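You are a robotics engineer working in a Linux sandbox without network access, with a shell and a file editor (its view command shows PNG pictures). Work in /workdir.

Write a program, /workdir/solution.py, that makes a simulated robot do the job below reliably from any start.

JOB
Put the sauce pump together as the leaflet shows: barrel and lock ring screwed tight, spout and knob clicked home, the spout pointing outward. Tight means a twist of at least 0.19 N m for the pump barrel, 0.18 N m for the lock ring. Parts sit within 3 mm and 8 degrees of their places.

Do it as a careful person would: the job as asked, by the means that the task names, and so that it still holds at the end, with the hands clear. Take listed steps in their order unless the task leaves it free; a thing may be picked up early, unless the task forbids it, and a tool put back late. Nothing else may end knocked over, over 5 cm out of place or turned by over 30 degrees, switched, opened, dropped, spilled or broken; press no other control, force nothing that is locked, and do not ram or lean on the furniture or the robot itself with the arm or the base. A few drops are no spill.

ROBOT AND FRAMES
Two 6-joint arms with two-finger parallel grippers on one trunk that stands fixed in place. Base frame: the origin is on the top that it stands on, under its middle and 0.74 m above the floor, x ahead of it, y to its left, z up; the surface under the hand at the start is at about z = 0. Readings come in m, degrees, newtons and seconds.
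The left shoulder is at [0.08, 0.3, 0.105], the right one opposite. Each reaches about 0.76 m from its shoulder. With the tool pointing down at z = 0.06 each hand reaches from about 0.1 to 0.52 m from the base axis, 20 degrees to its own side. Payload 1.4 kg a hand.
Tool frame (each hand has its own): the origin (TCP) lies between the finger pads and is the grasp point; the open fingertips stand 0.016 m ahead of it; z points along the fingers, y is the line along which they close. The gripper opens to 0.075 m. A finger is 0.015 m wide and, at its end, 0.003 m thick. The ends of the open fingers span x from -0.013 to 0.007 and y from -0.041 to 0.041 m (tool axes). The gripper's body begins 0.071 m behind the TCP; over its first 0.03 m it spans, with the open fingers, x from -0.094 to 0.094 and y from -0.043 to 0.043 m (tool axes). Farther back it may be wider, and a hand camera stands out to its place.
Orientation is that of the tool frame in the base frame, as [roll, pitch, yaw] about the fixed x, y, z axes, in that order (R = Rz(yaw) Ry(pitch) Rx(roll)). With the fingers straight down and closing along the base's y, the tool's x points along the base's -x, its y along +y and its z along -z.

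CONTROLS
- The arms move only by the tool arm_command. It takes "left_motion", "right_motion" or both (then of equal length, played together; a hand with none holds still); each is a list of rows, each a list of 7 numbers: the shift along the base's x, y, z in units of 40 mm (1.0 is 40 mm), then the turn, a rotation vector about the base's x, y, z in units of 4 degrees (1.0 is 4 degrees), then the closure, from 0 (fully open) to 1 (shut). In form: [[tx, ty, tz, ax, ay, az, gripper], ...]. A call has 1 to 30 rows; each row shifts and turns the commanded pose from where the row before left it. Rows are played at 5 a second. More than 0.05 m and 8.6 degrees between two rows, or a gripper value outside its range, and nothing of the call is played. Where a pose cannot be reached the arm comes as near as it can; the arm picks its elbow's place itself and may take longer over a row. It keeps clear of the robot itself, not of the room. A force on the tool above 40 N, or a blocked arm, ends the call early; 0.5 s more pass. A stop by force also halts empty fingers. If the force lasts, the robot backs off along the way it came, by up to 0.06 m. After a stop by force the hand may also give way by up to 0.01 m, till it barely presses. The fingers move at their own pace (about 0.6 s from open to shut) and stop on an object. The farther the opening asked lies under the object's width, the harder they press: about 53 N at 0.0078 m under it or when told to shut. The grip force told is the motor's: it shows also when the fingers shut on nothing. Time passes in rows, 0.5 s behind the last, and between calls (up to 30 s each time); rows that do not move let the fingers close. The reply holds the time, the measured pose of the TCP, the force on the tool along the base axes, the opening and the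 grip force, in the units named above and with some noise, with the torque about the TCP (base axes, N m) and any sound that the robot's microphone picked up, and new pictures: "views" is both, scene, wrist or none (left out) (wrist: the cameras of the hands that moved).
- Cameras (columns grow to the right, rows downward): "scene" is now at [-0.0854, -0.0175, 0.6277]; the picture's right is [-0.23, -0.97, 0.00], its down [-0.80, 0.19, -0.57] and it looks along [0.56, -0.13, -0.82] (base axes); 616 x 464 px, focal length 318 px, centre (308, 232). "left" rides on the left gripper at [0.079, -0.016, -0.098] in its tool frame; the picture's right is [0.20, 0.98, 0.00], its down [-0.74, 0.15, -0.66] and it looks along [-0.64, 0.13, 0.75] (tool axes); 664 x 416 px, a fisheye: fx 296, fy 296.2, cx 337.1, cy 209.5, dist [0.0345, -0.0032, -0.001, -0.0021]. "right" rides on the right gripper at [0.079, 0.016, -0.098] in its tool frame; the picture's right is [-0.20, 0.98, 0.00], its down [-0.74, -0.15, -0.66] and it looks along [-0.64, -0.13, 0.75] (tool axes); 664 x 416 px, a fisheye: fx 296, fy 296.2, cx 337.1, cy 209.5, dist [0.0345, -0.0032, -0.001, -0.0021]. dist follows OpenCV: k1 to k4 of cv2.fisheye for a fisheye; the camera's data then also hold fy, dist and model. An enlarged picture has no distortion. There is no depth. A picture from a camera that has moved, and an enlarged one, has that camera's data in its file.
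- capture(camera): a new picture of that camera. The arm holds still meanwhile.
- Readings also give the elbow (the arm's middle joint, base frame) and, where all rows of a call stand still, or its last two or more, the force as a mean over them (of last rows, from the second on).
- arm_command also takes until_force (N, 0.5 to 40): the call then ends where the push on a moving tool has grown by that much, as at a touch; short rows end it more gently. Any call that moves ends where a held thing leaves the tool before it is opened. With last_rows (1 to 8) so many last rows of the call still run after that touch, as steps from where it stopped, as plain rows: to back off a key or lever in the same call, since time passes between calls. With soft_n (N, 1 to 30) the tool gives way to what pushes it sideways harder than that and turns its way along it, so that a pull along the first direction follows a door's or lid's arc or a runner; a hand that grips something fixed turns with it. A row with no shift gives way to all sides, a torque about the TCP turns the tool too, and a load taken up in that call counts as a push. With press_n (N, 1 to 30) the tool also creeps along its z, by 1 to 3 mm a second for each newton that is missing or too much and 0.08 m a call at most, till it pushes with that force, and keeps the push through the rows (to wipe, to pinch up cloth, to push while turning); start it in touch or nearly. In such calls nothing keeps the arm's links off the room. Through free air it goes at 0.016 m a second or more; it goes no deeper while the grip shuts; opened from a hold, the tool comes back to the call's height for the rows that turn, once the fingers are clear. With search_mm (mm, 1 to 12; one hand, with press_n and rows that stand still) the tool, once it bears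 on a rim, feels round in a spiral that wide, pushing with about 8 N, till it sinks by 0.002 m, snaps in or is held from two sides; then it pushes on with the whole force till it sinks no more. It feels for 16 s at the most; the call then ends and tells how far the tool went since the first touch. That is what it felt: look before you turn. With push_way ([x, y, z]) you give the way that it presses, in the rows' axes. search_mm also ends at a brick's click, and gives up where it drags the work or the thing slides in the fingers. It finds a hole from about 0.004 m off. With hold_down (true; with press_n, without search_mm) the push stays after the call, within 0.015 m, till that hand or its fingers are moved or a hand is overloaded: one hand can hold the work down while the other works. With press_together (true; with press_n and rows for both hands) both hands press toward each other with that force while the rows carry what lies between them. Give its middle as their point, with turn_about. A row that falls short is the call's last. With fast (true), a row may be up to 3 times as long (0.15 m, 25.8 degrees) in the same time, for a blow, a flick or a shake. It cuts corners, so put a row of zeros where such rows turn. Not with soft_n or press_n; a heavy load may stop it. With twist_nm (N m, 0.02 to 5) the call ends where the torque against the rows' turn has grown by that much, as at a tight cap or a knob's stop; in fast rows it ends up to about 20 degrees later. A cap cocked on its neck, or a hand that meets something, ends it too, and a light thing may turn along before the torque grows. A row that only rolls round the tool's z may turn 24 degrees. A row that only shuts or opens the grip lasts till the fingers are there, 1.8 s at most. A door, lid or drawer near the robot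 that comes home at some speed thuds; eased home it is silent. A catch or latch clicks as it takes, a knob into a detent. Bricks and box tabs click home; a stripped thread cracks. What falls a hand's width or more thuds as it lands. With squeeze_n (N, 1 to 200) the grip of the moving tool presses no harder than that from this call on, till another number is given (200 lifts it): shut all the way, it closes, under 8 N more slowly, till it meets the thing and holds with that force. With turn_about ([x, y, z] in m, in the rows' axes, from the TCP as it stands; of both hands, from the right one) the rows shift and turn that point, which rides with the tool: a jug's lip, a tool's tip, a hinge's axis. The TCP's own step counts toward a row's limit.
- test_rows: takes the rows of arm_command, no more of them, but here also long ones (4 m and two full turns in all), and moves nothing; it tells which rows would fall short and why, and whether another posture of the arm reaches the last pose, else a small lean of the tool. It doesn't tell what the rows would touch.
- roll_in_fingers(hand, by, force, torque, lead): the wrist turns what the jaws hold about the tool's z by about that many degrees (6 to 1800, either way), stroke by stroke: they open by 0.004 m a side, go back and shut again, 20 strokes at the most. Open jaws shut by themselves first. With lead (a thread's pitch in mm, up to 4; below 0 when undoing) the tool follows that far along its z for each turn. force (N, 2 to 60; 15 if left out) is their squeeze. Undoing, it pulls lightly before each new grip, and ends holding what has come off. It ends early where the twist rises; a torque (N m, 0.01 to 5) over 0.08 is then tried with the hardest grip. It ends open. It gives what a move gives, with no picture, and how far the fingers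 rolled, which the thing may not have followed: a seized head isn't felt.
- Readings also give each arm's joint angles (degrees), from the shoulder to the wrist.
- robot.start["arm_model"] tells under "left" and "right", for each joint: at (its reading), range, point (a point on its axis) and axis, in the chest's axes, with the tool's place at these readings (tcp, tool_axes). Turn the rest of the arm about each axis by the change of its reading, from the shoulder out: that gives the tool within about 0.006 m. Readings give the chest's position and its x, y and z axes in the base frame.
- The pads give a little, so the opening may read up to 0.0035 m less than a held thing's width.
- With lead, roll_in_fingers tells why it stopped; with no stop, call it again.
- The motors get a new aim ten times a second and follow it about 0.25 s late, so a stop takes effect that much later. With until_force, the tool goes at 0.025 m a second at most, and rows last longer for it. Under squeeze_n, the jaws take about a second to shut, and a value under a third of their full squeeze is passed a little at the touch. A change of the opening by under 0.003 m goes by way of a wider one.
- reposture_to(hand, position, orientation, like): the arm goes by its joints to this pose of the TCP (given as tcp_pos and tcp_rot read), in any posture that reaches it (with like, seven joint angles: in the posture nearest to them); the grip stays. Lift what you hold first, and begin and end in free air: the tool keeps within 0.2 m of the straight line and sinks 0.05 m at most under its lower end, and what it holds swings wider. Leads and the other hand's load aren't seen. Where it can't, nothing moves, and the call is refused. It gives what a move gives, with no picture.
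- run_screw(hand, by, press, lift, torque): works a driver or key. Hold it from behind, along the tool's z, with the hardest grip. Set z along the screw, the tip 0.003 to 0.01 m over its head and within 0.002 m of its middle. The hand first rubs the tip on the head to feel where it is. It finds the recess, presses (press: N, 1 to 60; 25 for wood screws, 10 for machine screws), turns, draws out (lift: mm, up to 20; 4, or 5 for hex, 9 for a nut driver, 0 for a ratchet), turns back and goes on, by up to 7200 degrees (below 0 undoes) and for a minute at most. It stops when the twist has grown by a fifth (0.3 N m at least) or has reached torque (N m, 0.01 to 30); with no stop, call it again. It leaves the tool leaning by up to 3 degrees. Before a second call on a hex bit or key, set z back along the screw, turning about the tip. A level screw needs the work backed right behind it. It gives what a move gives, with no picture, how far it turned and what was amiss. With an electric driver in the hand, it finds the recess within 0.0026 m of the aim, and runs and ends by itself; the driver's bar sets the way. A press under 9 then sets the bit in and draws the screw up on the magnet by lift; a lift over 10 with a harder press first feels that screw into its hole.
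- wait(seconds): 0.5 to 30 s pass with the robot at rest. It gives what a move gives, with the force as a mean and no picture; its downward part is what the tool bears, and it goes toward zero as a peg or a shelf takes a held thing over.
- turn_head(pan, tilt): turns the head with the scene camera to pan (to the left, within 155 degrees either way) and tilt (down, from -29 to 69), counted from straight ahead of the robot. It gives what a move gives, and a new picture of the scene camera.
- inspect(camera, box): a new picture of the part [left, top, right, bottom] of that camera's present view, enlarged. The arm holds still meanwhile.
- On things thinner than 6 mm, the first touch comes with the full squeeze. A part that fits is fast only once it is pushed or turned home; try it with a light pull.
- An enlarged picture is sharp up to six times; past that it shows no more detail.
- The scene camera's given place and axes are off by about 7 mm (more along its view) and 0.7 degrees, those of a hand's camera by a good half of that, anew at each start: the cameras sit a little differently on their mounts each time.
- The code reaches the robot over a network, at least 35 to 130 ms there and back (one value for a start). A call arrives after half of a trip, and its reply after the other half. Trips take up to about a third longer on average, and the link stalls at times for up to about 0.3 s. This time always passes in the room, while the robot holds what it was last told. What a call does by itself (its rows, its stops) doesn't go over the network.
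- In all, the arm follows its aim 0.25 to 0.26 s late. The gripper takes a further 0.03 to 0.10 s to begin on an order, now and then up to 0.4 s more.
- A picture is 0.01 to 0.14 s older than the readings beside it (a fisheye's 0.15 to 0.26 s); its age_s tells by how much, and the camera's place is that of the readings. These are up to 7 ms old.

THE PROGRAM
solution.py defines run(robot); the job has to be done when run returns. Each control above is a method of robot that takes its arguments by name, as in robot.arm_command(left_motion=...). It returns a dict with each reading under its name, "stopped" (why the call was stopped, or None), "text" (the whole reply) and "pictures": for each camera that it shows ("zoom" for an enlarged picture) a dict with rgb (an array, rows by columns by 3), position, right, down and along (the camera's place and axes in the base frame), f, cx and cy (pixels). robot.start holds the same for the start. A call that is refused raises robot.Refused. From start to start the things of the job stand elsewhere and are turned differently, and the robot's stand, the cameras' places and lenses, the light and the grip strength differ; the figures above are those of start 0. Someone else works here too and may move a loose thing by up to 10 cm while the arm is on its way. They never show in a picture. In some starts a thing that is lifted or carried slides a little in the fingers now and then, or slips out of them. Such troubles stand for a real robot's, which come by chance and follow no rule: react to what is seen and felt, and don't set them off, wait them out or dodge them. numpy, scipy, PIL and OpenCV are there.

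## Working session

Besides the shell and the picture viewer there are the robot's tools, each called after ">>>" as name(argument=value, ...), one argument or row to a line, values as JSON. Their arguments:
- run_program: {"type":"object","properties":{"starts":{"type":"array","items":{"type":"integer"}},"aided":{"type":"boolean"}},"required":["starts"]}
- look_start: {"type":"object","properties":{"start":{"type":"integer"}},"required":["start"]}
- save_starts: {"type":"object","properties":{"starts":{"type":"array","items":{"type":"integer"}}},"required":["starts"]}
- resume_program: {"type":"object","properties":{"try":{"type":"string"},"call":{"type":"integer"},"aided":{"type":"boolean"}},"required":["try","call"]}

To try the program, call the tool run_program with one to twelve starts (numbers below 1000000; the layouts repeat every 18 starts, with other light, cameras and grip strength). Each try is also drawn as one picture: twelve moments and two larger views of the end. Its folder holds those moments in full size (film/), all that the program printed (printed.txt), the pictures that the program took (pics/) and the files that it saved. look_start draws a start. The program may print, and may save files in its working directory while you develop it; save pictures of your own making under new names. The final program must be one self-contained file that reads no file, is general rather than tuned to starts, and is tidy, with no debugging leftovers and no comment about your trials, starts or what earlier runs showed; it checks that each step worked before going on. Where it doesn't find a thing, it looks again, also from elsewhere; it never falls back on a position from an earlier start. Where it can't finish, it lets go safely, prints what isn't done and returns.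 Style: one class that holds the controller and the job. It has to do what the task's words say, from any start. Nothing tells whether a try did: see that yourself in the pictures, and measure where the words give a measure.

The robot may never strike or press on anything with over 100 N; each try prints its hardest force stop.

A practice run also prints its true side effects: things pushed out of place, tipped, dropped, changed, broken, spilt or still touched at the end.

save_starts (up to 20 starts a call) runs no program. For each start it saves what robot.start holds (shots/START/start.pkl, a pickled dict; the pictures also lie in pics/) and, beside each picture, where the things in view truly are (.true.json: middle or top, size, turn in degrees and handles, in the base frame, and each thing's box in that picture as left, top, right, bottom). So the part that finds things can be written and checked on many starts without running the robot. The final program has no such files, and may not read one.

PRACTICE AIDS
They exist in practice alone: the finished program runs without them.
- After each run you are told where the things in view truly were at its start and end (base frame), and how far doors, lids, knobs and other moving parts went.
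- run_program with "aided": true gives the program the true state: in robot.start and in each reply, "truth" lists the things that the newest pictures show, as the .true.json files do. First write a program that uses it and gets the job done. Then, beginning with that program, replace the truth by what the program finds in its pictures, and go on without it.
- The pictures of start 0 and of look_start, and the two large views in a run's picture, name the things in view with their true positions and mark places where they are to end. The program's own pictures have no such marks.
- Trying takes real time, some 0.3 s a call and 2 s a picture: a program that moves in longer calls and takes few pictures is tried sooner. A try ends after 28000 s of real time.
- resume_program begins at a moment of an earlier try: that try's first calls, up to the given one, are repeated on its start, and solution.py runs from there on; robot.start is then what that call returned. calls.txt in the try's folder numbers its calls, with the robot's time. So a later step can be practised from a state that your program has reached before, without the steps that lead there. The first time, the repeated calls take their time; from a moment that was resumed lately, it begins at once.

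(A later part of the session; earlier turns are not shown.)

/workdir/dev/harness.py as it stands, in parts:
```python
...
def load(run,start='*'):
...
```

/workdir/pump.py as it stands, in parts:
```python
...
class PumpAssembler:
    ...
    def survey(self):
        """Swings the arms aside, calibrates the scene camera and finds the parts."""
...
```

```bash
cd /workdir && cat src/70_handling* src/80_fitting* 
```

```text
    # ------------------------------------------------------------ taking and placing

    def approaches(self, name, T, lift, obstacles=None):
        """The best approach to a part at T for each way of holding it that has one."""
        obstacles, places = self.obstacles([name]) if obstacles is None else obstacles, turned_copies(name, T)
        ways = {way: best_approach(self.arms[way.hand], name, places, grasp(name, *way[1:]), lift, obstacles)
                for way in map(Way._make, product(SIDE, GRIPS[name].turns, TILTS, range(len(GRIPS[name].xs))))}
        return {way: approach._replace(merit=approach.merit - self.setbacks * self.chance.uniform())
                for way, approach in ways.items() if approach}

    def takes(self, name):
        """The approaches to a loose part, which is looked for if it has not been found."""
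        if name not in self.parts:
            self.search(name)
        return self.approaches(name, self.parts[name], seat_lift(name) if name == self.misfit else pick_lift(name))

    def held(self, hand):
        return self.tool(hand) @ self.load[hand].place

    def holding(self, hand, T, tool=None):
        """The tool's pose that puts the held part at T; a round part is turned as this tool pose, or the present one, has it."""
        name, place, _ = self.load[hand]
        if is_round(name):
            T = T @ standing(0, 0, 0, heading(inverse(T) @ (self.tool(hand) if tool is None else tool) @ place))
        return T @ inverse(place)

    def measure_load(self, hand, picture=None):
        """Sees how the part sits in the fingers, in which it may have slid."""
        name, tool = self.load[hand].name, self.tool(hand)
        picture = picture or self.close_up(hand, apply(self.held(hand), SURFACES[name]))
        spread = (MM, 0.2 * MM, MM, 0.3 * DEG, 2 * DEG, 0.3 * DEG)
        T, score = self.fit_widely(picture, name, self.held(hand), spread, tool @ pose(p=(0, 0, 0.008)))
        if score > 0.25:
            self.load[hand] = self.load[hand]._replace(place=inverse(tool) @ T)

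    def shut(self, hand, name):
        self.set_opening(hand, 0, squeeze_n=GRIPS[name].force)
        self.play(hand, [], rest=2)
        if not -5 * MM < self.width(hand) - GRIPS[name].width * MM < 3 * MM:
            raise Trouble(f"the fingers missed the {name}")

    def pick(self, hand, name, approach):
        """Looks at a part from above it, takes it and lifts it."""
        grip = GRIPS[name]
        self.set_opening(hand, approach.opening)
        self.hover(hand, shifted(approach.tool, UP * approach.lift))
        self.play(hand, [], rest=1)
        T = self.measure(hand, name, self.parts[name])
        if T is None:
            self.refuted[name], self.misfit = self.parts.pop(name)[:3, 3], None
            raise Trouble(f"the {name} is not where it was")
        self.parts[name] = T
        place = pose(approach.place[:3, :3], T[:3, 3]) if is_round(name) else T
        approach = approach._replace(place=place, tool=place @ inverse(approach.place) @ approach.tool)
        self.move(hand, shifted(approach.tool, UP * approach.lift))
        self.settle(hand, approach.tool, 0.8 * MM)
        self.shut(hand, name)
        place = inverse(self.tool(hand)) @ self.parts.pop(name)
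        self.load[hand] = Load(name, shifted(place, (0, -apply(place, (grip.xs[0] * MM, 0, grip.low * MM))[1], 0)), approach)
        self.misfit = None
        self.withdraw(hand)
        self.measure_load(hand)

    def hover_load(self, hand, approach):
        self.hover(hand, self.holding(hand, shifted(approach.place, UP * approach.lift), approach.tool))

    def release(self, hand, opening):
        self.parts[self.load[hand].name], self.load[hand] = self.held(hand), None
        self.set_opening(hand, opening)
        self.withdraw(hand)

    def set_down(self, hand, approach):
        """Stands the held part at a free place."""
        name = self.load[hand].name
        self.hover_load(hand, approach)
        self.play(hand, [], rest=1)
        self.measure_load(hand)
        self.settle(hand, self.holding(hand, shifted(approach.place, UP * 4 * MM)), MM)
        self.move(hand, self.holding(hand, shifted(approach.place, -UP * MM)), MM, until_force=8, rest=1)
        self.release(hand, approach.opening)
        self.parts[name] = pose(standing(0, 0, 0, heading(self.parts[name]))[:3, :3], approach.place[:3, 3])
        T = self.measure(hand, name, self.parts[name])
        if T is None:
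            raise Trouble(f"the {name} does not stand where it was put")
        self.parts[name] = T

    def free_places(self, name):
        """Standing poses with room round the part, out of the pump's way and in easy reach; the best first."""
        others, body = self.obstacles([name]), SURFACES[name][::5]
        low, tall = (cKDTree(others[others[:, 2] > z, :2]) for z in (-1, 0.05))
        best, found = np.array([0.3, 0.12 * np.sign(self.parts[name][1, 3])]), []
        for x, y, yaw in product(np.arange(0.12, 0.46, 0.03), np.arange(-0.36, 0.37, 0.03), range(0, 360, 360 if is_round(name) else 60)):
            T = standing(x, y, 0, yaw * DEG)
            points = apply(T, body)[:, :2]
            room, hand_room = low.query(points)[0].min(), (low if top(name) > 0.05 else tall).query(points)[0].min()
            if room > 0.02 and (name == "foot" or not hinders(name, T, self.site)):
                found.append((norm(T[:2, 3] - best) + 5 * max(0.03 - room, 0) + 4 * max(0.06 - hand_room, 0) + 0.05 * self.chance.uniform(), T))
        return [T for _, T in sorted(found, key=lambda entry: entry[0])[:50]]

    def set_aside(self, name, onward=None):
        """Carries a part to a free place; if the approaches to its next place are given, to one that suits them."""
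        takes = self.unblock(name)
        for place in self.free_places(name):
            puts = self.approaches(name, place, pick_lift(name))
            way = best_way(takes, puts)
            if way and (onward is None or best_way(puts, onward)):
                self.pick(way.hand, name, takes[way])
                return self.set_down(way.hand, puts[way])
        raise Trouble(f"there is no place to which the {name} can be moved")

    def unblock(self, name):
        """The approaches to a loose part, after neighbours that leave no room for the hand have been set aside."""
        for _ in range(3):
            takes = self.takes(name)
            if takes:
                return takes
            loose = [part for part in self.parts if part not in (name, "stand", "spout", *self.fitted)]
            loose.sort(key=lambda part: norm(apply(self.parts[part], SURFACES[part]) - self.parts[name][:3, 3] - UP * 0.05).min())
            neighbour = next((part for part in loose[:3] if self.takes(part)), None)
            if neighbour is not None:
                self.set_aside(neighbour)
        raise Trouble(f"no hand gets at the {name}")

    def fetch(self, name, target, lift):
        """Takes a part so that it can go to the target, by way of another place if need be; gives the hand and its approach."""
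        for _ in range(2):
            takes, puts = self.unblock(name), self.approaches(name, target, lift)
            way = best_way(takes, puts)
            if way:
                self.pick(way.hand, name, takes[way])
                return way.hand, puts[way]
            if not puts or name == "spout":
                break
            self.set_aside(name, puts)
        raise Trouble(f"no hand can bring the {name} to its place")

    # ------------------------------------------------------------ fitting and screwing

    def at_seat(self, name, height):
        return self.parts["foot"] @ in_line(name, height)

    def entrance(self, name):
        """Where a part is held just before it enters: over the lid's hole, the plunger's rod or else its seat."""
        T = self.at_seat(name, SEATS[name].entry + 3)
        if name == "spout":
            T[:2, 3] = apply(self.parts["lid"], (SEATS[name].x * MM, 0, 0))[:2]
        elif SEATS[name].entry >= SEATS["ring"].entry:
            T[:2, 3] = apply(self.parts["plunger"], UP * top("plunger"))[:2]
        return T

    def view_work(self, hand, focus):
        """A hand's picture of the pump round a point, and of what the hand holds."""
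        self.play(hand, [], rest=2)
        points = self.pump_points()
        load = [apply(self.held(hand), SURFACES[self.load[hand].name])] if self.load[hand] else []
        return self.close_up(hand, np.vstack([points[norm(points - focus) < 0.08], *load]))

    def align(self, hand, name):
        """Takes the held part to its entrance, guided by pictures that show both."""
        for _ in range(5):
            picture = self.view_work(hand, self.entrance(name)[:3, 3])
            self.measure_load(hand, picture)
            self.fit_pump(picture, self.entrance(name)[:3, 3], (MM, MM, 0.3 * MM, 0.1 * DEG, 0.1 * DEG, 0.3 * DEG))
            goal = self.holding(hand, self.entrance(name))
            shift, turn = gap(self.tool(hand), goal)
            self.settle(hand, goal)
            if shift < 2 * MM and turn < 2 * DEG:
                return
        raise Trouble(f"the {name} cannot be lined up with its seat")

    def lower(self, hand, name):
        """Lowers the held part from its entrance, feeling for the way in where it sticks; tells whether it has arrived."""
        def left():
            return (self.held(hand) - self.at_seat(name, seat.let_go))[2, 3]

        seat, self.sounds = SEATS[name], ""
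        beyond, force = 2 * MM * bool(seat.force), max(seat.force, 6)
        self.move(hand, self.holding(hand, shifted(self.at_seat(name, seat.let_go), -UP * beyond)), 1.5 * MM, until_force=force, rest=2)
        for _ in range(2):
            if left() > 2 * MM:
                self.play(hand, [], rest=2, press_n=5, search_mm=3, push_way=DOWN)
                self.move(hand, shifted(self.tool(hand), -UP * max(left() + beyond, 0)), 1.5 * MM, until_force=force, rest=2)
        for push in (18, 28):
            if name in SNAPPED_PARTS and left() < 4 * MM and not self.sounds:
                self.play(hand, [], rest=10, press_n=push, push_way=DOWN)
        return left() < 2 * MM

    def insert(self, name):
        """Takes a part, lines it up with its seat and puts it in."""
        seat = SEATS[name]
        hand, put = self.fetch(name, self.at_seat(name, seat.let_go), seat_lift(name))
        self.hover_load(hand, put)
        for _ in range(3):
            self.align(hand, name)
            if self.lower(hand, name):
                self.release(hand, put.opening)
                self.fitted[name] = in_line(name, seat.let_go if name in SCREWED_PARTS else seat.home)
                self.place_pump(self.parts["foot"])
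                return
            self.move(hand, shifted(self.tool(hand), UP * (self.entrance(name) - self.held(hand))[2, 3]), 0.003)
        raise Trouble(f"the {name} does not go in")

    def turn(self, hand, axis, angle, step, **options):
        """Turns the hand about the upright line through axis; tells how far it turned."""
        start, count, about = self.tool(hand), int(abs(angle) / step) + 1, standing(*axis[:2])
        self.play(hand, [joints_for(self.arms[hand], about @ standing(0, 0, 0, angle * share) @ inverse(about) @ start)
                         for share in np.arange(1, count + 1) / count], rest=2, **options)
        return wrapped(heading(self.tool(hand)) - heading(start) - angle / 2) + angle / 2

    def sweep(self, hand, name, tilt):
        """The longest range of turns through which the hand can screw the part: its start and its length in degrees."""
        arm, obstacles, opening = self.arms[hand], self.obstacles([name]), GRIPS[name].width * MM + SCREW_SPARE
        free = []
        for turn in range(0, 360, 10):
            tool = standing(*self.parts[name][:3, 3]) @ grasp(name, turn, tilt)
            q, high = joints_for(arm, tool), obstacles[obstacles[:, 2] > tool[2, 3] - 0.018]
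            free.append(joint_room(q) > 4 * DEG and abs(q[5]) < 100 * DEG and hand_clearance(hand, tool, opening, high) > 6 * MM
                        and joint_room(joints_for(arm, shifted(tool, UP * pick_lift(name)))) > 0 and arm_clearance(hand, q, obstacles) > 0.012)
        lengths = [next((k for k in range(19) if not free[(first - k) % 36]), 19) - 1 for first in range(36)]
        first = int(np.argmax(lengths))
        return first * 10, lengths[first] * 10

    def regrip(self, hand, name, turn, tilt):
        """Sees from above where the pump stands and how far a part is screwed down, and shuts the fingers on it."""
        def grip():
            return standing(*self.parts[name][:3, 3]) @ grasp(name, turn, tilt)

        focus = self.parts[name][:3, 3]
        self.set_opening(hand, GRIPS[name].width * MM + SCREW_SPARE)
        self.hover(hand, shifted(grip(), UP * pick_lift(name)))
        picture = self.view_work(hand, focus)
        self.fit_pump(picture, focus, (2 * MM, 2 * MM, 0.3 * MM, 0.1 * DEG, 0.1 * DEG, 2 * DEG))
        self.parts[name] = self.fit(picture, name, self.parts[name], (0.3 * MM, 0.3 * MM, 1.5 * MM, 0, 0, 0))[0]
        self.fitted[name] = in_line(name, (self.parts[name] - self.parts["foot"])[2, 3] / MM)
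        self.move(hand, shifted(grip(), UP * pick_lift(name)))
        self.settle(hand, grip(), 0.8 * MM)
        self.shut(hand, name)

    def stroke(self, name, snug):
        """Turns a part clockwise, bearing down so that the pump does not turn on the bench: far and quickly, or, once it
        is snug, slowly and harder. Tells whether the twist stopped it."""
        ways = [(hand, tilt, *self.sweep(hand, name, tilt)) for hand in SIDE for tilt in (0, 5, 10, 15)]
        hand, tilt, first, length = max(ways, key=lambda way: way[3] - 4 * way[1] + 30 * (way[0] in self.free_level))
        if length < 50:
            raise Trouble(f"no hand has room to turn the {name}")
        span, step, push, twist = (45, 2, 22, 0.35) if snug else (length, 7, 12, 0.15)
        self.regrip(hand, name, first - (length - span) / 2, tilt)
        axis = self.parts[name][:3, 3]
        self.play(hand, [], rest=4, press_n=push, push_way=DOWN)
        turned = self.turn(hand, axis, -span * DEG, step * DEG, press_n=push, push_way=DOWN, twist_nm=twist)
        stuck = bool(self.state["stopped"])
        self.fitted[name] = shifted(self.fitted[name], UP * PITCH * turned / (2 * np.pi))
        self.place_pump(self.parts["foot"])
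        self.set_opening(hand, GRIPS[name].width * MM + SCREW_SPARE)
        self.withdraw(hand)
        self.turn(hand, axis, -turned, 8 * DEG)
        return stuck

    def screw(self, name):
        """Screws a part that rests on its thread down tight."""
        snug = False
        for _ in range(30):
            snug, was_snug = self.stroke(name, snug), snug
            if snug and was_snug and self.fitted[name][2, 3] < (SEATS[name].home + 2) * MM:
                self.fitted[name] = in_line(name, SEATS[name].home)
                return
        raise Trouble(f"the {name} does not come tight")
```

```bash
cd /workdir && cat src/90_job* dev/rig.py
```

```text
    # ------------------------------------------------------------ the job

    def choose_site(self):
        """The place for the pump that takes the least clearing, and to which the spout can be brought."""
        def effort(site):
            blockers = [name for name, T in self.parts.items() if name != "foot" and hinders(name, T, site)]
            fixed = "stand" in blockers or "spout" in blockers or awkwardness(site) > 1.01
            shift, turn = gap(site, self.parts["foot"])
            return 100 * fixed + len(blockers) + 0.7 * (shift > 0) + (turn / np.pi) ** 2 + 0.8 * awkwardness(site)

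        takes = self.approaches("spout", self.parts["spout"], pick_lift("spout"), self.surroundings)
        for site in sorted(SITES + [self.parts["foot"]], key=effort):
            obstacles = np.vstack([self.surroundings, apply(site, built_before("spout"))])
            if best_way(takes, self.approaches("spout", site @ in_line("spout", SEATS["spout"].let_go), seat_lift("spout"), obstacles)):
                return site
        raise Trouble("there is no place to build the pump")

    def lay_foot(self):
        """Clears a place for the pump and stands the foot there."""
        for name in SEARCH_ORDER:
            if name not in self.parts:
                self.search(name)
        self.site = self.choose_site()
        stays = self.site is self.parts["foot"]
        for name in SEATS:
            if hinders(name, self.parts[name], self.site):
                self.set_aside(name)
        if not stays:
            self.set_down(*self.fetch("foot", self.site, pick_lift("foot")))
        self.site, self.fitted = self.parts["foot"], {"foot": np.eye(4)}
        self.see_pump()

    def confirm(self, name):
        """Sees that a part sits at its place in the pump."""
        if name in INNER_PARTS:
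            self.look_at(self.at_seat(name, SEATS[name].entry)[:3, 3], 0.03, (0.06, -0.016, 0.04))
            self.see_pump()
            return
        spread = np.array([0.3 * MM, 0.3 * MM, 2 * MM, DEG, DEG, 0 if is_round(name) else 2 * DEG])
        picture = self.see_pump()
        for look in range(3):
            if look:
                picture = self.look_at(self.parts[name][:3, 3], 0.05, (0, 0, 0.09)) or picture
                self.fit_pump(picture, self.parts[name][:3, 3], (MM, MM, 0.3 * MM, 0.1 * DEG, 0.1 * DEG, 0.3 * DEG))
            T, score = self.fit_widely(picture, name, self.parts[name], spread)
            shift, turn = gap(T, self.at_seat(name, SEATS[name].home))
            if score > 0.35 and shift < 2.5 * MM and (lean(T) if is_round(name) else turn) < 6 * DEG:
                return
        if score < 0.35:
            del self.fitted[name], self.parts[name]
        elif name not in SCREWED_PARTS:
            del self.fitted[name]
            self.parts[name], self.misfit = T, name
        raise Trouble(f"the {name} does not sit right")

    def install(self, name):
        if name not in self.fitted:
            self.insert(name)
        if name in SCREWED_PARTS:
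            self.screw(name)
        self.confirm(name)

    def clear_hands(self):
        """Puts back what a hand holds, lets go of all else and parks the arms."""
        for hand in SIDE:
            if self.load[hand]:
                self.withdraw(hand)
                self.set_down(hand, self.load[hand].source)
            elif not self.opening[hand]:
                self.set_opening(hand, self.width(hand) + 0.012)
            self.withdraw(hand)
        for hand in SIDE:
            self.park(hand)

    def start_over(self):
        """Clears the hands and looks at the whole bench anew."""
        self.clear_hands()
        if self.spots is not None:
            picture = mosaic(*self.tiles())
            if self.fitted:
                self.find_pump(picture)
            self.take_stock(picture)
        if self.fitted:
            self.see_pump()

    def persist(self, step, *arguments):
        """Does a step, starting over after trouble; tells whether it worked."""
        for self.setbacks in range(TRIES):
            try:
                if self.setbacks:
                    self.start_over()
                step(*arguments)
                return True
            except Trouble as trouble:
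                print(f"Trouble: {trouble}.")
        return False

    def assemble(self):
        steps = [("finding the parts", self.survey)] + [(f"calibrating the {hand} arm", self.calibrate, hand) for hand in SIDE]
        steps += [("placing the foot", self.lay_foot)] + [(f"fitting the {name}", self.install, name) for name in SEATS]
        while steps and self.persist(*steps[0][1:]):
            steps.pop(0)
        try:
            self.clear_hands()
        except Trouble as trouble:
            print(f"The arms are not parked: {trouble}.")
        print("Not done: " + ", ".join(step[0] for step in steps) + "." if steps else "The pump is put together.")


def run(robot):
    PumpAssembler(robot).assemble()
"""dev only: logging, checkpoints and resuming"""
import sys,os,time,glob,pickle,traceback
sys.path[:0]=['/workdir','/workdir/dev']
import pump
from pump import *
from harness import Logged,rundir
np.set_printoptions(precision=2,suppress=True,linewidth=220)
P=PumpAssembler
TEST_TIGHT=True
def overlay(p,shape,T,size=360,label=''):
    eye=p['pose'][:3,3];u=project(p,apply(T,outline(shape,apply(inverse(T),eye))[0]))
    h,w=p['rgb'].shape[:2];v=u.clip(0,[w,h]);c=(v.max(0)+v.min(0))/2;k=max(np.ptp(v,axis=0).max()*0.7,20)
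    a=size/2/k;M=np.array([[a,0,size/2-(c[0]-.5)*a-.5],[0,a,size/2-(c[1]-.5)*a-.5]])
    im=cv2.warpAffine(p['rgb'],M,(size,size),flags=cv2.INTER_CUBIC).clip(0,255).astype(np.uint8)
    for v in (u-c)*a+size/2-.5: cv2.circle(im,tuple(int(x*16) for x in np.clip(v,-99,999)),14,(0,255,255),-1,cv2.LINE_AA,4)
    cv2.putText(im,label,(3,14),0,.45,(255,255,0),1,cv2.LINE_AA)
    return im
class Rig(P):
    def __init__(s,robot,resume=None):
        s.robot=Logged(robot);P.__init__(s,s.robot);s.out=open('log.txt','w');s.skip=0;s.step=0;s.notes=[];s.quiet=False;s.poses={}
        if resume:
            d=rundir(resume[0],resume[2] if len(resume)>2 else '*')
            n,state,lens=pickle.load(open(f'{d}/cp_{resume[1]}.pkl','rb'))
            s.__dict__.update(state);s.robot.n=n;s.skip,s.step=s.step,0
            drift=max(norm(np.array(robot.start[h+'_tcp_pos'])-s.state[h+'_tcp_pos']) for h in SIDE)
            s.state=robot.start;s.robot.start=dict(robot.start,pictures=lens);print('resumed at',n,'drift',drift)
    def say(s,*a): print(f'[{s.robot.n}]',*a,file=s.out,flush=True)
    def checkpoint(s,name):
        st={k:v for k,v in s.__dict__.items() if k not in('robot','out','poses','seen')};st['state']={k:v for k,v in s.state.items() if k!='pictures'}
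        lens={c:dict(p,rgb=np.zeros(np.shape(p['rgb'])[:2],bool)) for c,p in s.robot.start['pictures'].items()}
        pickle.dump((s.robot.n,st,lens),open(f'cp_{name}.pkl','wb'));s.say(f'## checkpoint {name} clock {s.state["clock"]} cpu {time.process_time():.0f}')
    def persist(s,step,*a):
        if s.step>=s.skip:
            s.checkpoint('_'.join([step.__name__,*a]).replace('install_','').replace(' ','_'))
            def logged(*a):
                try: step(*a)
                except Trouble as t:
                    s.say('TROUBLE',t,[f.name for f in traceback.extract_tb(t.__traceback__)][1:]);raise
            ok=P.persist(s,logged,*a)
        else: ok=True
        s.step+=1;return ok
    def call(s,name,**k):
        r=P.call(s,name,**k)
        if r.get('pictures') and 'truth' in r: s.seen=r['truth']
        if r.get('stopped') or r.get('heard') or 'search_mm' in k:
            s.say('   !',{a:b for a,b in k.items() if 'motion' not in a},[l[:150] for l in r['text'].split('\n') if not l.startswith(('left_','right_','clock','chest','head','truth'))])
        return r
    def picture(s,camera,box=None):
        p=P.picture(s,camera,box);p['n']=s.robot.n
        s.poses[s.robot.n]=dict(pose=p['pose'],parts=dict(s.parts),fitted=dict(s.fitted),site=s.site,load=dict(s.load),tools={h:s.tool(h) for h in SIDE},widths={h:s.width(h) for h in SIDE})
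        return p
    def show(s,h,label=''):
        st=s.state;s.say(label,f'p {s.tool(h)[:3,3]*1e3} F {st.get(h+"_mean force",st[h+"_force"])} M {st[h+"_moment"]} w {st[h+"_width"]*1e3:.1f}')
    def report(s,picture,name,T,U,sc):
        s.say(f'  fit {name} {sc:.2f} at {U[:3,3]*1e3} d {(U-T)[:3,3]*1e3} w {rotation_vector(U[:3,:3]@T[:3,:3].T)/DEG}')
        cv2.imwrite(f'fit_{s.robot.n:04d}_{name.replace(" ","_")}.jpg',overlay(picture,SHAPES[name],U,label=f'{s.robot.n} {name} {sc:.2f}')[...,::-1])
    def fit(s,picture,name,T,spread,pivot=None):
        U,sc=P.fit(s,picture,name,T,spread,pivot)
        if not s.quiet: s.report(picture,name,T,U,sc)
        return U,sc
    def fit_widely(s,picture,name,T,*a):
        s.quiet=True;U,sc=P.fit_widely(s,picture,name,T,*a);s.quiet=False;s.report(picture,name,T,U,sc);return U,sc
    def fit_pump(s,picture,focus,spread):
        real=pump.locate
        def spy(picture,solids,T,*a):
            U,sc=real(picture,solids,T,*a)
            s.say(f'  pump {sc:.2f} at {U[:3,3]*1e3} {heading(U)/DEG:.1f} d {(apply(U@inverse(T),focus)-focus)*1e3} w {rotation_vector(U[:3,:3]@T[:3,:3].T)/DEG}')
            im=picture['rgb'].clip(0,255).astype(np.uint8)[...,::-1].copy()
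            dots=[(seen_outline(picture,solids,U,s.hiding(s.fitted))[0],(255,255,0))]+[(seen_outline(picture,SHAPES[l.name],s.held(h),s.hiding([l.name]))[0],(0,255,0)) for h,l in s.load.items() if l]
            for pts,c in dots:
                for v in project(picture,pts)-.5: cv2.circle(im,tuple(int(x*16) for x in v),14,c,-1,cv2.LINE_AA,4)
            cv2.putText(im,f'{s.robot.n} {sc:.2f}',(3,18),0,.6,(0,255,255),1,cv2.LINE_AA);cv2.imwrite(f'pump_{s.robot.n:04d}.jpg',im)
            return U,sc
        pump.locate=spy
        try: return P.fit_pump(s,picture,focus,spread)
        finally: pump.locate=real
    def find(s,picture,name,spots):
        real=pump.find_standing
        def spy(*a):
            T,sc=real(*a);s.say(f'  find {name} {sc:.2f}','' if T is None else f'{T[:2,3]*1e3} {heading(T)/DEG:.0f}');return T,sc
        pump.find_standing=spy
        try: return P.find(s,picture,name,spots)
        finally: pump.find_standing=real
    def pick(s,h,n,a):
        s.say(f'PICK {n} {h} tilt {180-lean(a.tool)/DEG:.0f} merit {a.merit:.1f} at {a.place[:2,3]*1e3}');P.pick(s,h,n,a)
    def hover_load(s,h,a):
        s.say(f'BRING merit {a.merit:.1f} to {a.place[:3,3]*1e3} q {joints_for(s.arms[h],a.tool)/DEG}');P.hover_load(s,h,a)
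    def lower(s,h,n):
        s.say(f'  aligned {(s.held(h)-s.entrance(n))[:3,3]*1e3} lean {lean(s.held(h))/DEG:.1f}');ok=P.lower(s,h,n)
        s.show(h,f'LOWER {n} {ok} {(s.held(h)-s.at_seat(n,SEATS[n].let_go))[:3,3]*1e3} {s.sounds}');return ok
    def turn(s,h,axis,angle,step,**o):
        t=P.turn(s,h,axis,angle,step,**o)
        if o: s.show(h,f'STROKE {h} {t/DEG:.0f} of {angle/DEG:.0f} tilt {180-lean(s.tool(h))/DEG:.0f}')
        return t
    def rel(s,n):
        t={x['name']:x for x in getattr(s,'seen',[])};k={'ring':'lock ring','barrel':'pump barrel'}[n]
        return f"rel {(t[k]['yaw']-t['valve foot']['yaw'])%360} foot {t['valve foot']['yaw']}" if k in t and 'valve foot' in t else '?'
    def regrip(s,h,n,turn,tilt):
        P.regrip(s,h,n,turn,tilt);s.say(f'  REGRIP height {s.fitted[n][2,3]*1e3:.1f} {s.rel(n)}');s.last=(h,turn,tilt)
    def screw(s,n):
        P.screw(s,n)
        if not TEST_TIGHT: return
        h,turn,tilt=s.last;s.regrip(h,n,turn,tilt);axis=s.parts[n][:3,3]
        s.play(h,[],rest=4,press_n=30,push_way=DOWN);s.turn(h,axis,-45*DEG,2*DEG,press_n=30,push_way=DOWN,twist_nm=0.52)
        s.set_opening(h,GRIPS[n].width*MM+SCREW_SPARE);s.withdraw(h);s.view_work(h,axis);s.say('  AFTER',s.rel(n));s.fitted[n]=in_line(n,SEATS[n].home)
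    def insert(s,n):
        if n in INNER_PARTS and TEST_TIGHT: s.look_at(s.at_seat(n,SEATS[n].entry)[:3,3],0.03,(0.06,-0.016,0.04))
        P.insert(s,n)
    def look_at(s,spot,radius,aim):
        p=P.look_at(s,spot,radius,aim);s.say(f'  LOOK {spot*1e3} {radius}',None if p is None else f'from {(p["pose"][:3,3]-spot)*1e3}');return p
    def confirm(s,n):
        try: P.confirm(s,n)
        finally: s.truth({'ring':'lock','second collar':'collar'}.get(n,n),'foot')
    def truth(s,*names):
        if 'truth' not in s.state: return
        s.picture('scene')
        s.say('  T:',' | '.join(f"{t['name']} {np.array(t['centre'])*1e3} y{t['yaw']} t{t['tilt']} z{np.array(t['foot_top_z'])*1e3}" for t in s.state.get('truth',[]) if any(n in t['name'] for n in names)))
def guarded(job,f=P.assemble):
    try: f(job)
    except Exception: traceback.print_exc(file=sys.stdout);traceback.print_exc(file=job.out)
    job.checkpoint('end');job.robot.extra=job.poses;job.robot.save();print('calls',job.robot.n,'clock',job.state['clock'],'cpu',round(time.process_time()))
```

```bash
cd /workdir && cat dev/harness.py && ls dev && ls runs/037_start10 runs/037_start14 | head -40 && cat runs/037_start10/printed.txt runs/037_start10/log.txt; free -m; cat /sys/fs/cgroup/memory.max /sys/fs/cgroup/memory.events /sys/fs/cgroup/memory.peak 2>/dev/null
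```

```text
"""dev only: logs calls (without pixels) so that runs can be studied offline"""
import os, pickle, json, glob, numpy as np
class Logged:
    def __init__(s,robot,first=0):
        s._r=robot;s.start=robot.start;s.Refused=robot.Refused;s.log=[];s.n=first;s.tag='';s.extra={}
    def __getattr__(s,name):
        f=getattr(s._r,name)
        def g(**k):
            s.n+=1
            r=f(**k)
            e={a:b for a,b in r.items() if a!='pictures'}
            e['pictures']={c:{a:b for a,b in p.items() if a!='rgb'} for c,p in r.get('pictures',{}).items()}
            s.log.append(dict(n=s.n,name=name,args=k,tag=s.tag,reply=e))
            return r
        return g
    def save(s):
        pickle.dump(dict(log=s.log,extra=s.extra,start={a:b for a,b in s.start.items() if a!='pictures'}),open('log.pkl','wb'))
def rundir(run,start='*'): return glob.glob(f'/workdir/runs/{run:03d}_start{start}')[0]
def load(run,start='*'):
    L=pickle.load(open(rundir(run,start)+'/log.pkl','rb'));L['dir']=rundir(run,start);state=L['start']
    for e in L['log']:
        if 'clock' in e['reply']: state=e['reply']
        e['state']=state
    fs=sorted((f for f in glob.glob(L['dir']+'/pics/*.png') if not os.path.basename(f).startswith('000_')),key=lambda f:int(os.path.basename(f).split('_')[0]))
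    es=[e for e in L['log'] if e['reply']['pictures']]
    if len(fs)!=len(es): print('picture count differs',len(fs),len(es))
    for e,f in zip(es[::-1],fs[::-1]): e['file']=f
    return L
def picture(L,e):
    from PIL import Image
    (c,p),=e['reply']['pictures'].items();p=dict(p)
    p['rgb']=np.array(Image.open(e['file']).convert('RGB')).astype(np.float32)
    return p
def pictures(L,prefix=''):
    return [(e,picture(L,e)) for e in L['log'] if e['reply']['pictures'] and e['tag'].startswith(prefix)]
__pycache__
base.py
calls.py
fake.py
full.py
harness.py
pp.py
rig.py
study1.py
study2.py
study3.py
study4.py
t_arm.py
t_b2.py
t_ball.py
t_c.py
t_dims.py
t_dims2.py
t_dims3.py
t_dims4.py
t_false.py
t_false2.py
t_find.py
t_finger.py
t_glint.py
t_inner.py
t_low.py
t_map.py
t_scene.py
t_servo.py
t_servo2.py
t_site.py
t_spring.py
t_stand.py
t_thread.py
t_track.py
t_views.py
t_wall.py
worlds.py
runs/037_start10:
calls.txt
cp_survey.pkl
film
film.png
log.txt
pics
printed.txt
solution.py

runs/037_start14:
calls.txt
cp_survey.pkl
film
film.png
fit_0018_spout.jpg
log.txt
pics
printed.txt
solution.py
[0] ## checkpoint survey clock 0.0 cpu 1
               total        used        free      shared  buff/cache   available
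Mem:            3987         447        3315          13         461        3540
Swap:              0           0           0
```

```bash
cd /workdir && cat > dev/t_mem.py <<'E'
import sys,time,resource,tracemalloc;sys.path[:0]=['/workdir','/workdir/dev']
import pump
from pump import *
from harness import *
from PIL import Image
def rss(): return resource.getrusage(resource.RUSAGE_SELF).ru_maxrss//1024
class Replay:
    class Refused(Exception): pass
    def __init__(s,run,start):
        s.L=load(run,start);s.i=0;s.start=dict(s.L['start'])
        s.start['pictures']={}
        for c in('scene','left','right'):
            f=s.L['dir']+f'/pics/000_{c}'
            import json,os
            if os.path.exists(f+'.png'):
                j=json.load(open(f+'.json'));s.start['pictures'][c]=dict(j,rgb=np.array(Image.open(f+'.png').convert('RGB')))
    def __getattr__(s,name):
        def g(**k):
            e=s.L['log'][s.i];s.i+=1;assert e['name']==name,(e['name'],name)
            r=dict(e['reply'])
            if r['pictures']:
                (c,p),=r['pictures'].items();r['pictures']={c:dict(p,rgb=np.array(Image.open(e['file']).convert('RGB')))}
            return r
        return g
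if __name__=='__main__':
    print('import',rss())
    def watch(n):
        f=getattr(pump,n)
        def g(*a,**k):
            r0=rss();t=time.time();r=f(*a,**k)
            if rss()>r0+3: print(n,r0,'->',rss(),round(time.time()-t,1))
            return r
        setattr(pump,n,g)
    for n in 'guess_tape calibrate_scene leaflet_walls bench_spots mosaic colour_masks cached_field candidates best_heading locate find_ball shaded floor_distance'.split(): watch(n)
    j=PumpAssembler(Replay(int(sys.argv[1]),int(sys.argv[2])));print('loaded',rss());t=time.time();j.survey();print('end',rss(),time.time()-t,len(j.spots))
    print({n:(T[:2,3]*1e3).round(1).tolist() for n,T in j.parts.items()})
E
ls runs/037_start6/pics | head -5; python3 dev/t_mem.py 37 6
```

```text
000_left.json
000_left.png
000_right.json
000_right.png
000_scene.json
import 113
loaded 138
guess_tape 188 -> 202 0.2
calibrate_scene 182 -> 202 0.6
bench_spots 202 -> 216 0.2
mosaic 216 -> 331 0.9
colour_masks 331 -> 415 0.7
candidates 331 -> 584 1.6
cached_field 584 -> 605 0.4
cached_field 605 -> 628 0.3
cached_field 628 -> 644 0.3
locate 584 -> 644 1.2
candidates 644 -> 700 0.3
end 702 28.094285011291504 155291
{'lid': [363.8, 89.1], 'stand': [415.9, -180.0], 'spout': [415.4, -179.9], 'barrel': [275.0, 208.2], 'foot': [248.5, -57.5], 'plunger': [429.5, -8.0], 'gasket': [152.6, 43.6], 'knob': [171.2, -204.4], 'ring': [404.4, 233.2], 'collar': [409.9, -298.7], 'second collar': [435.7, -243.0], 'spring': [350.0, 15.0], 'large ball': [145.3, -151.7], 'small ball': [268.9, -249.1]}
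```

```bash
cd /workdir && grep -n "TROUBLE\|REGRIP\|STROKE\|checkpoint ring" runs/037_start8/log.txt | tail -32 | cut -c1-220; cat dev/calls.py; python3 - <<'E'
import sys;sys.path[:0]=['/workdir','/workdir/dev']
from harness import *
import collections
c=collections.Counter()
for s in (6,7,8,9,11,12,13,15,16,17):
    L=load(37,s)
    for e in L['log']:
        for l in e['reply'].get('text','').split('\n'):
            if not l.startswith(('left_','right_','clock','chest','head','truth')):
                import re
                c[re.sub(r'[-\d.]+','#',l)[:160]]+=1
for k,v in c.most_common(40): print(v,k)
E
```

```text
74:[262] TROUBLE the pump is not where it was ['install', 'insert', 'insert', 'align', 'fit_pump', 'fit_pump']
144:[430] TROUBLE the small ball cannot be lined up with its seat ['install', 'insert', 'insert', 'align']
194:[543]   REGRIP height 24.2 rel 34.0 foot 92.0
195:[545] STROKE left -180 of -180 tilt 5 p [255.19 -39.04 109.49] F [-1.26, 2.14, 9.13] M [0.11, 0.18, 0.07] w 35.5
198:[560]   REGRIP height 23.3 rel 213.0 foot 92.0
199:[562] STROKE left -179 of -180 tilt 5 p [254.59 -38.4  106.99] F [0.04, -1.25, 13.03] M [0.11, 0.34, 0.06] w 35.5
202:[574]   REGRIP height 22.3 rel 35.0 foot 91.0
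203:[576] STROKE left -180 of -180 tilt 5 p [255.01 -38.14 108.09] F [0.21, -1.19, 12.38] M [0.08, 0.25, 0.07] w 35.8
206:[588]   REGRIP height 21.4 rel 215.0 foot 91.0
207:[590] STROKE left -180 of -180 tilt 5 p [254.75 -38.63 107.56] F [0.61, -1.69, 12.31] M [0.5, 0.34, 0.03] w 35.5
210:[603]   REGRIP height 20.6 rel 34.0 foot 91.0
211:[605] STROKE left -179 of -180 tilt 5 p [254.38 -38.41 105.43] F [0.61, -2.11, 13.08] M [0.38, 0.38, 0.07] w 35.7
214:[617]   REGRIP height 19.6 rel 214.0 foot 91.0
216:[619] STROKE left -159 of -180 tilt 6 p [253.32 -37.55 107.01] F [-1.5, 4.7, -1.0] M [-0.13, 0.19, -0.1] w 35.5
219:[632]   REGRIP height 18.6 rel 54.0 foot 92.0
221:[634] STROKE left -16 of -45 tilt 6 p [249.76 -37.29 107.32] F [2.3, -4.1, 7.9] M [0.25, 0.24, -0.12] w 35.8
224:[646]   REGRIP height 18.2 rel 40.0 foot 92.0
226:[648] STROKE left -15 of -45 tilt 8 p [250.67 -37.    99.94] F [0.2, 0.7, 14.2] M [0.1, 0.04, -0.1] w 36.0
314:[822] ## checkpoint ring clock 1919.3 cpu 260
337:[867] TROUBLE something is in the way of the left hand ['install', 'screw', 'screw', 'stroke', 'regrip', 'regrip', 'settle']
354:[896] TROUBLE something is in the way of the left hand ['install', 'screw', 'screw', 'stroke', 'regrip', 'regrip', 'settle']
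371:[925] TROUBLE something is in the way of the left hand ['install', 'screw', 'screw', 'stroke', 'regrip', 'regrip', 'settle']
388:[954] TROUBLE something is in the way of the left hand ['install', 'screw', 'screw', 'stroke', 'regrip', 'regrip', 'settle']
405:[983] TROUBLE something is in the way of the left hand ['install', 'screw', 'screw', 'stroke', 'regrip', 'regrip', 'settle']
import sys
sys.path[:0]=['/workdir','/workdir/dev']
from pump import *
from harness import *
np.set_printoptions(precision=1,suppress=True,linewidth=220)
run,start,a,b=map(int,sys.argv[1:5]);L=load(run,start)
for e in L['log']:
    if a<=e['n']<=b:
        k=e['args'];h='left' if 'left_motion' in k else 'right' if 'right_motion' in k else None
        if not h: print(e['n'],e['name'],k);continue
        m=np.array(k[h+'_motion']);r=e['reply']
        print(e['n'],h[0],len(m),'rows',m[:,:3].sum(0)*40,m[:,3:6].sum(0)*4,{a:b for a,b in k.items() if 'motion' not in a and a!='push_way'},'t',r['clock'],'p',np.array(r[h+'_tcp_pos'])*1e3,'F',r[h+'_force'],'w',round(r[h+'_width']*1e3,1),'q',r[h+'_joint angles'],str(r['stopped'])[:40])
3279 right joints allow a turn about the tool's z of: [#, #]
2982 left joints allow a turn about the tool's z of: [#, #]
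1257 # times; it has an f, cx and cy of its own
510 taken
59 stopped in row # (left hand): the force on the tool changed by as much as was asked; the commanded pose now lies on the row's line, as far along as the tool got
39 stopped in row # (left hand): the torque grew by the amount asked; the commanded pose is now the measured one
28 stopped in row # (right hand): the force on the tool changed by as much as was asked; the commanded pose now lies on the row's line, as far along as the tool go
17 heard: snap
12 stopped in row # (right hand): the torque grew by the amount asked; the commanded pose is now the measured one
5 the right tool went since the first touch: [#, #, #]
3 the left tool went since the first touch: [#, #, #]
2 stopped in row # (left hand): it sank and bears again, or is held from two sides; the commanded pose is now the measured one
2 stopped in row # (right hand): the held thing left the tool; the commanded pose is now the measured one
1 stopped in row # (right hand): it sank and bears again, or is held from two sides; the commanded pose is now the measured one
1 heard: thud
1 stopped in row # (left hand): the held thing left the tool; the commanded pose is now the measured one
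```

```bash
cd /workdir && python3 dev/calls.py 37 8 848 868; python3 - <<'E'
import sys;sys.path[:0]=['/workdir','/workdir/dev']
from harness import *
from pump import *
np.set_printoptions(precision=1,suppress=True,linewidth=220)
L=load(37,8)
for e in L['log']:
    if e['n'] in (852,853,854,855): print(e['n'],e['reply']['text'][:900] if e['n']==853 else '')
print(L['start']['arm_model']['left'])
E
```

```text
848 r 2 rows [0. 0. 0.] [0. 0. 0.] {'press_n': 5, 'search_mm': 3} t 1986.9 p [257.3 -53.1 137. ] F [0.6, 0.1, 7.5] w 48.8 q [51.1, 2.3, 0.0, 99.2, 60.3, 90.4, 3.6] None
849 r 6 rows [-0.1  0.1 -5.2] [-0.  0.  0.] {'until_force': 6} t 1988.1 p [257.2 -52.1 137.7] F [-1.6, -1.3, -0.5] w 48.8 q [51.1, 1.9, 0.0, 99.5, 59.8, 90.3, 3.6] stopped in row 2 (right hand): the force
850 r 2 rows [0. 0. 0.] [0. 0. 0.] {'press_n': 5, 'search_mm': 3} t 2005.5 p [255.8 -52.1 131.4] F [-0.9, -1.3, 4.5] w 49.0 q [52.0, 0.0, 0.0, 103.2, 56.1, 91.6, 3.7] None
851 r 3 rows [-0.  -0.  -0.4] [-0.  0.  0.] {'until_force': 6} t 2006.8 p [255.4 -51.9 131.6] F [0.0, 0.0, 4.4] w 49.0 q [52.1, -0.1, 0.0, 103.2, 56.1, 91.7, 3.8] None
852 r 1 rows [0. 0. 0.] [0. 0. 0.] {} t 2008.0 p [249.2 -58.9 129. ] F [-1.4, -1.0, 0.0] w 65.0 q [52.3, -0.1, 0.0, 103.5, 58.0, 91.7, 3.8] None
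853 r 10 rows [ 0.7 -0.9 65.7] [ 0.  0. -0.] {} t 2010.7 p [250.8 -59.8 192.7] F [-1.7, -2.3, -0.9] w 65.0 q [51.9, 2.0, 0.0, 86.6, 73.0, 91.6, 3.6] None
854 l 1 rows [0. 0. 0.] [0. 0. 0.] {} t 2012.4 p [-25.9 626.1 246.3] F [-0.2, -0.3, 0.1] w 62.8 q [-104.9, 8.0, 0.0, 68.1, 80.0, 89.7, 0.0] None
855 r 30 rows [ -71.4 -549.5   41.9] [  -0.4   -3.4 -117.7] {} t 2019.5 p [ 178.4 -609.2  234.2] F [-1.9, 2.5, -1.9] w 65.0 q [-69.0, 6.8, 0.0, 72.2, 78.6, 90.3, 0.5] None
856 r 10 rows [-206.8  -16.8   11.9] [ -1.3  -0.1 -35.3] {} t 2022.2 p [ -26.5 -625.9  247.3] F [-0.2, 1.4, -2.7] w 65.0 q [-104.9, 8.2, 0.0, 67.5, 80.4, 90.0, 0.1] None
857 l 30 rows [ 495.3 -257.3  111.1] [  5.2   2.1 -80.7] {} t 2032.8 p [471.6 370.8 357.3] F [0.8, 1.1, 1.8] w 62.8 q [-8.9, 21.3, 0.0, 29.8, 81.8, 97.5, 21.3] None
858 l 25 rows [-228.3 -423.6 -182.1] [  1.   40.7 -23.5] {} t 2038.6 p [248.1 -63.5 175.3] F [-0.3, -0.7, -0.3] w 62.8 q [57.0, 26.7, 0.0, 59.9, 84.7, 91.0, 78.4] None
859 l 2 rows [0. 0. 0.] [0. 0. 0.] {} t 2039.7 p [248.1 -63.5 175.3] F [-0.3, -0.3, 0.5] w 62.8 q [57.0, 26.7, 0.0, 59.9, 84.7, 91.0, 78.4] None
860 inspect {'camera': 'left', 'box': [255, 27, 496, 262]}
861 l 2 rows [-9.1 10.4 -0.2] [1.9 1.3 0. ] {} t 2042.7 p [239.2 -53.1 172.3] F [2.5, -3.3, 1.1] w 62.8 q [57.2, 24.8, 0.0, 63.4, 84.9, 90.8, 78.5] None
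862 l 6 rows [ -0.5  -0.1 -28.2] [0.5 0.3 0.2] {'until_force': 15} t 2044.9 p [232.8 -45.5 158.3] F [0.7, -0.1, 1.1] w 62.6 q [57.4, 23.7, 0.0, 68.0, 83.6, 90.8, 79.1] stopped in row 6 (left hand): the force 
863 l 4 rows [  5.9  -7.7 -14.2] [-1.3 -1.  -0.2] {'until_force': 15} t 2046.4 p [231.5 -44.9 158.2] F [0.3, 0.9, 2.9] w 62.6 q [57.2, 23.3, 0.0, 68.9, 83.1, 90.3, 78.9] stopped in row 4 (left hand): the force 
864 l 4 rows [  7.2  -8.3 -14.1] [-1.  -1.4 -0.1] {'until_force': 15} t 2047.9 p [230.2 -43.9 157.9] F [1.9, -0.2, 4.9] w 62.6 q [57.5, 21.9, 0.0, 70.8, 81.6, 90.6, 79.0] stopped in row 4 (left hand): the force 
865 l 4 rows [  8.5  -9.3 -13.8] [-0.3 -0.7 -0. ] {'until_force': 15} t 2049.5 p [229.7 -43.8 157.9] F [2.2, -1.3, 5.3] w 62.6 q [57.6, 21.5, 0.0, 71.3, 81.2, 90.8, 78.7] stopped in row 4 (left hand): the force 
866 l 4 rows [  9.   -9.4 -13.8] [-0.2 -0.3  0.3] {'until_force': 15} t 2051.2 p [229.7 -43.9 157.7] F [1.7, 0.2, 4.8] w 62.6 q [57.4, 21.8, 0.0, 71.1, 81.3, 90.3, 78.4] stopped in row 4 (left hand): the force 
867 l 4 rows [  9.   -9.3 -13.6] [-0.1 -0.8  0.5] {'until_force': 15} t 2052.9 p [229.5 -44.  158. ] F [2.6, -1.4, 7.3] w 62.6 q [57.5, 21.7, 0.0, 71.2, 81.3, 90.3, 78.6] stopped in row 4 (left hand): the force 
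868 l 4 rows [ 0.2  0.1 17. ] [-0. -0.  0.] {} t 2054.4 p [230.4 -43.7 174.1] F [-0.7, 0.0, -1.3] w 62.8 q [57.6, 22.0, 0.0, 66.8, 84.7, 90.9, 78.9] None
852 
853 clock: 2010.7
left_tcp_pos: [-0.0258, 0.6261, 0.2463]
left_tcp_rot: [-179.8, 24.0, -75.2]
left_force: [-0.2, 0.0, -0.3]
left_moment: [0.01, 0.04, 0.02]
left_width: 0.0658
left_grasp_force: 0.0
left_joint angles: [-104.8, 8.0, 0.0, 68.1, 80.0, 89.8, 0.0]
left_elbow: [0.0449, 0.3533, 0.3677]
right_tcp_pos: [0.2508, -0.0598, 0.1927]
right_tcp_rot: [-179.6, 18.5, -131.9]
right_force: [-1.7, -2.3, -0.9]
right_moment: [-0.01, -0.04, -0.03]
right_width: 0.065
right_grasp_force: 0.1
right_joint angles: [51.9, 2.0, 0.0, 86.6, 73.0, 91.6, 3.6]
right_elbow: [0.0773, -0.277, 0.3698]
right joints allow a turn about the tool's z of: [120.0, -130.0]
chest position: [0.0, -0.0, 0.1051]
chest axes: [[1.0, 0.0, 0.0], [0.0, 1.0, 0.0], [0.0, 0.0, 1.0]]
head pan, tilt: [0.0, 60.0]
854 
855 
{'at': [0.23, 24.63, 0.0, 78.27, 76.65, 89.91, 0.39], 'range': [[-148.0, 173.0], [-88.0, 118.0], [0.0, 0.0], [2.0, 175.0], [-88.0, 88.0], [2.0, 178.0], [-118.0, 118.0]], 'point': [[0.06, 0.3, -0.0409], [0.08, 0.2999, 0.0], [0.08, 0.2999, 0.0], [0.19, 0.2994, 0.24], [0.4422, 0.2984, 0.2438], [0.4823, 0.2983, 0.1701], [0.4431, 0.2984, 0.1345]], 'axis': [[0.0, 0.0, -1.0], [0.0041, 1.0, 0.0], [0.0, 0.0, 0.0], [0.0041, 1.0, 0.0], [0.0041, 1.0, 0.0], [1.0, -0.0041, 0.0079], [-0.0079, 0.0016, 1.0]], 'slides': [False, False, False, False, False, False, False], 'tcp': [0.4001, 0.298, 0.0032], 'tool_axes': [[-1.0, -0.0027, -0.0079], [-0.0027, 1.0, -0.0016], [0.0079, -0.0016, -1.0]]}
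```

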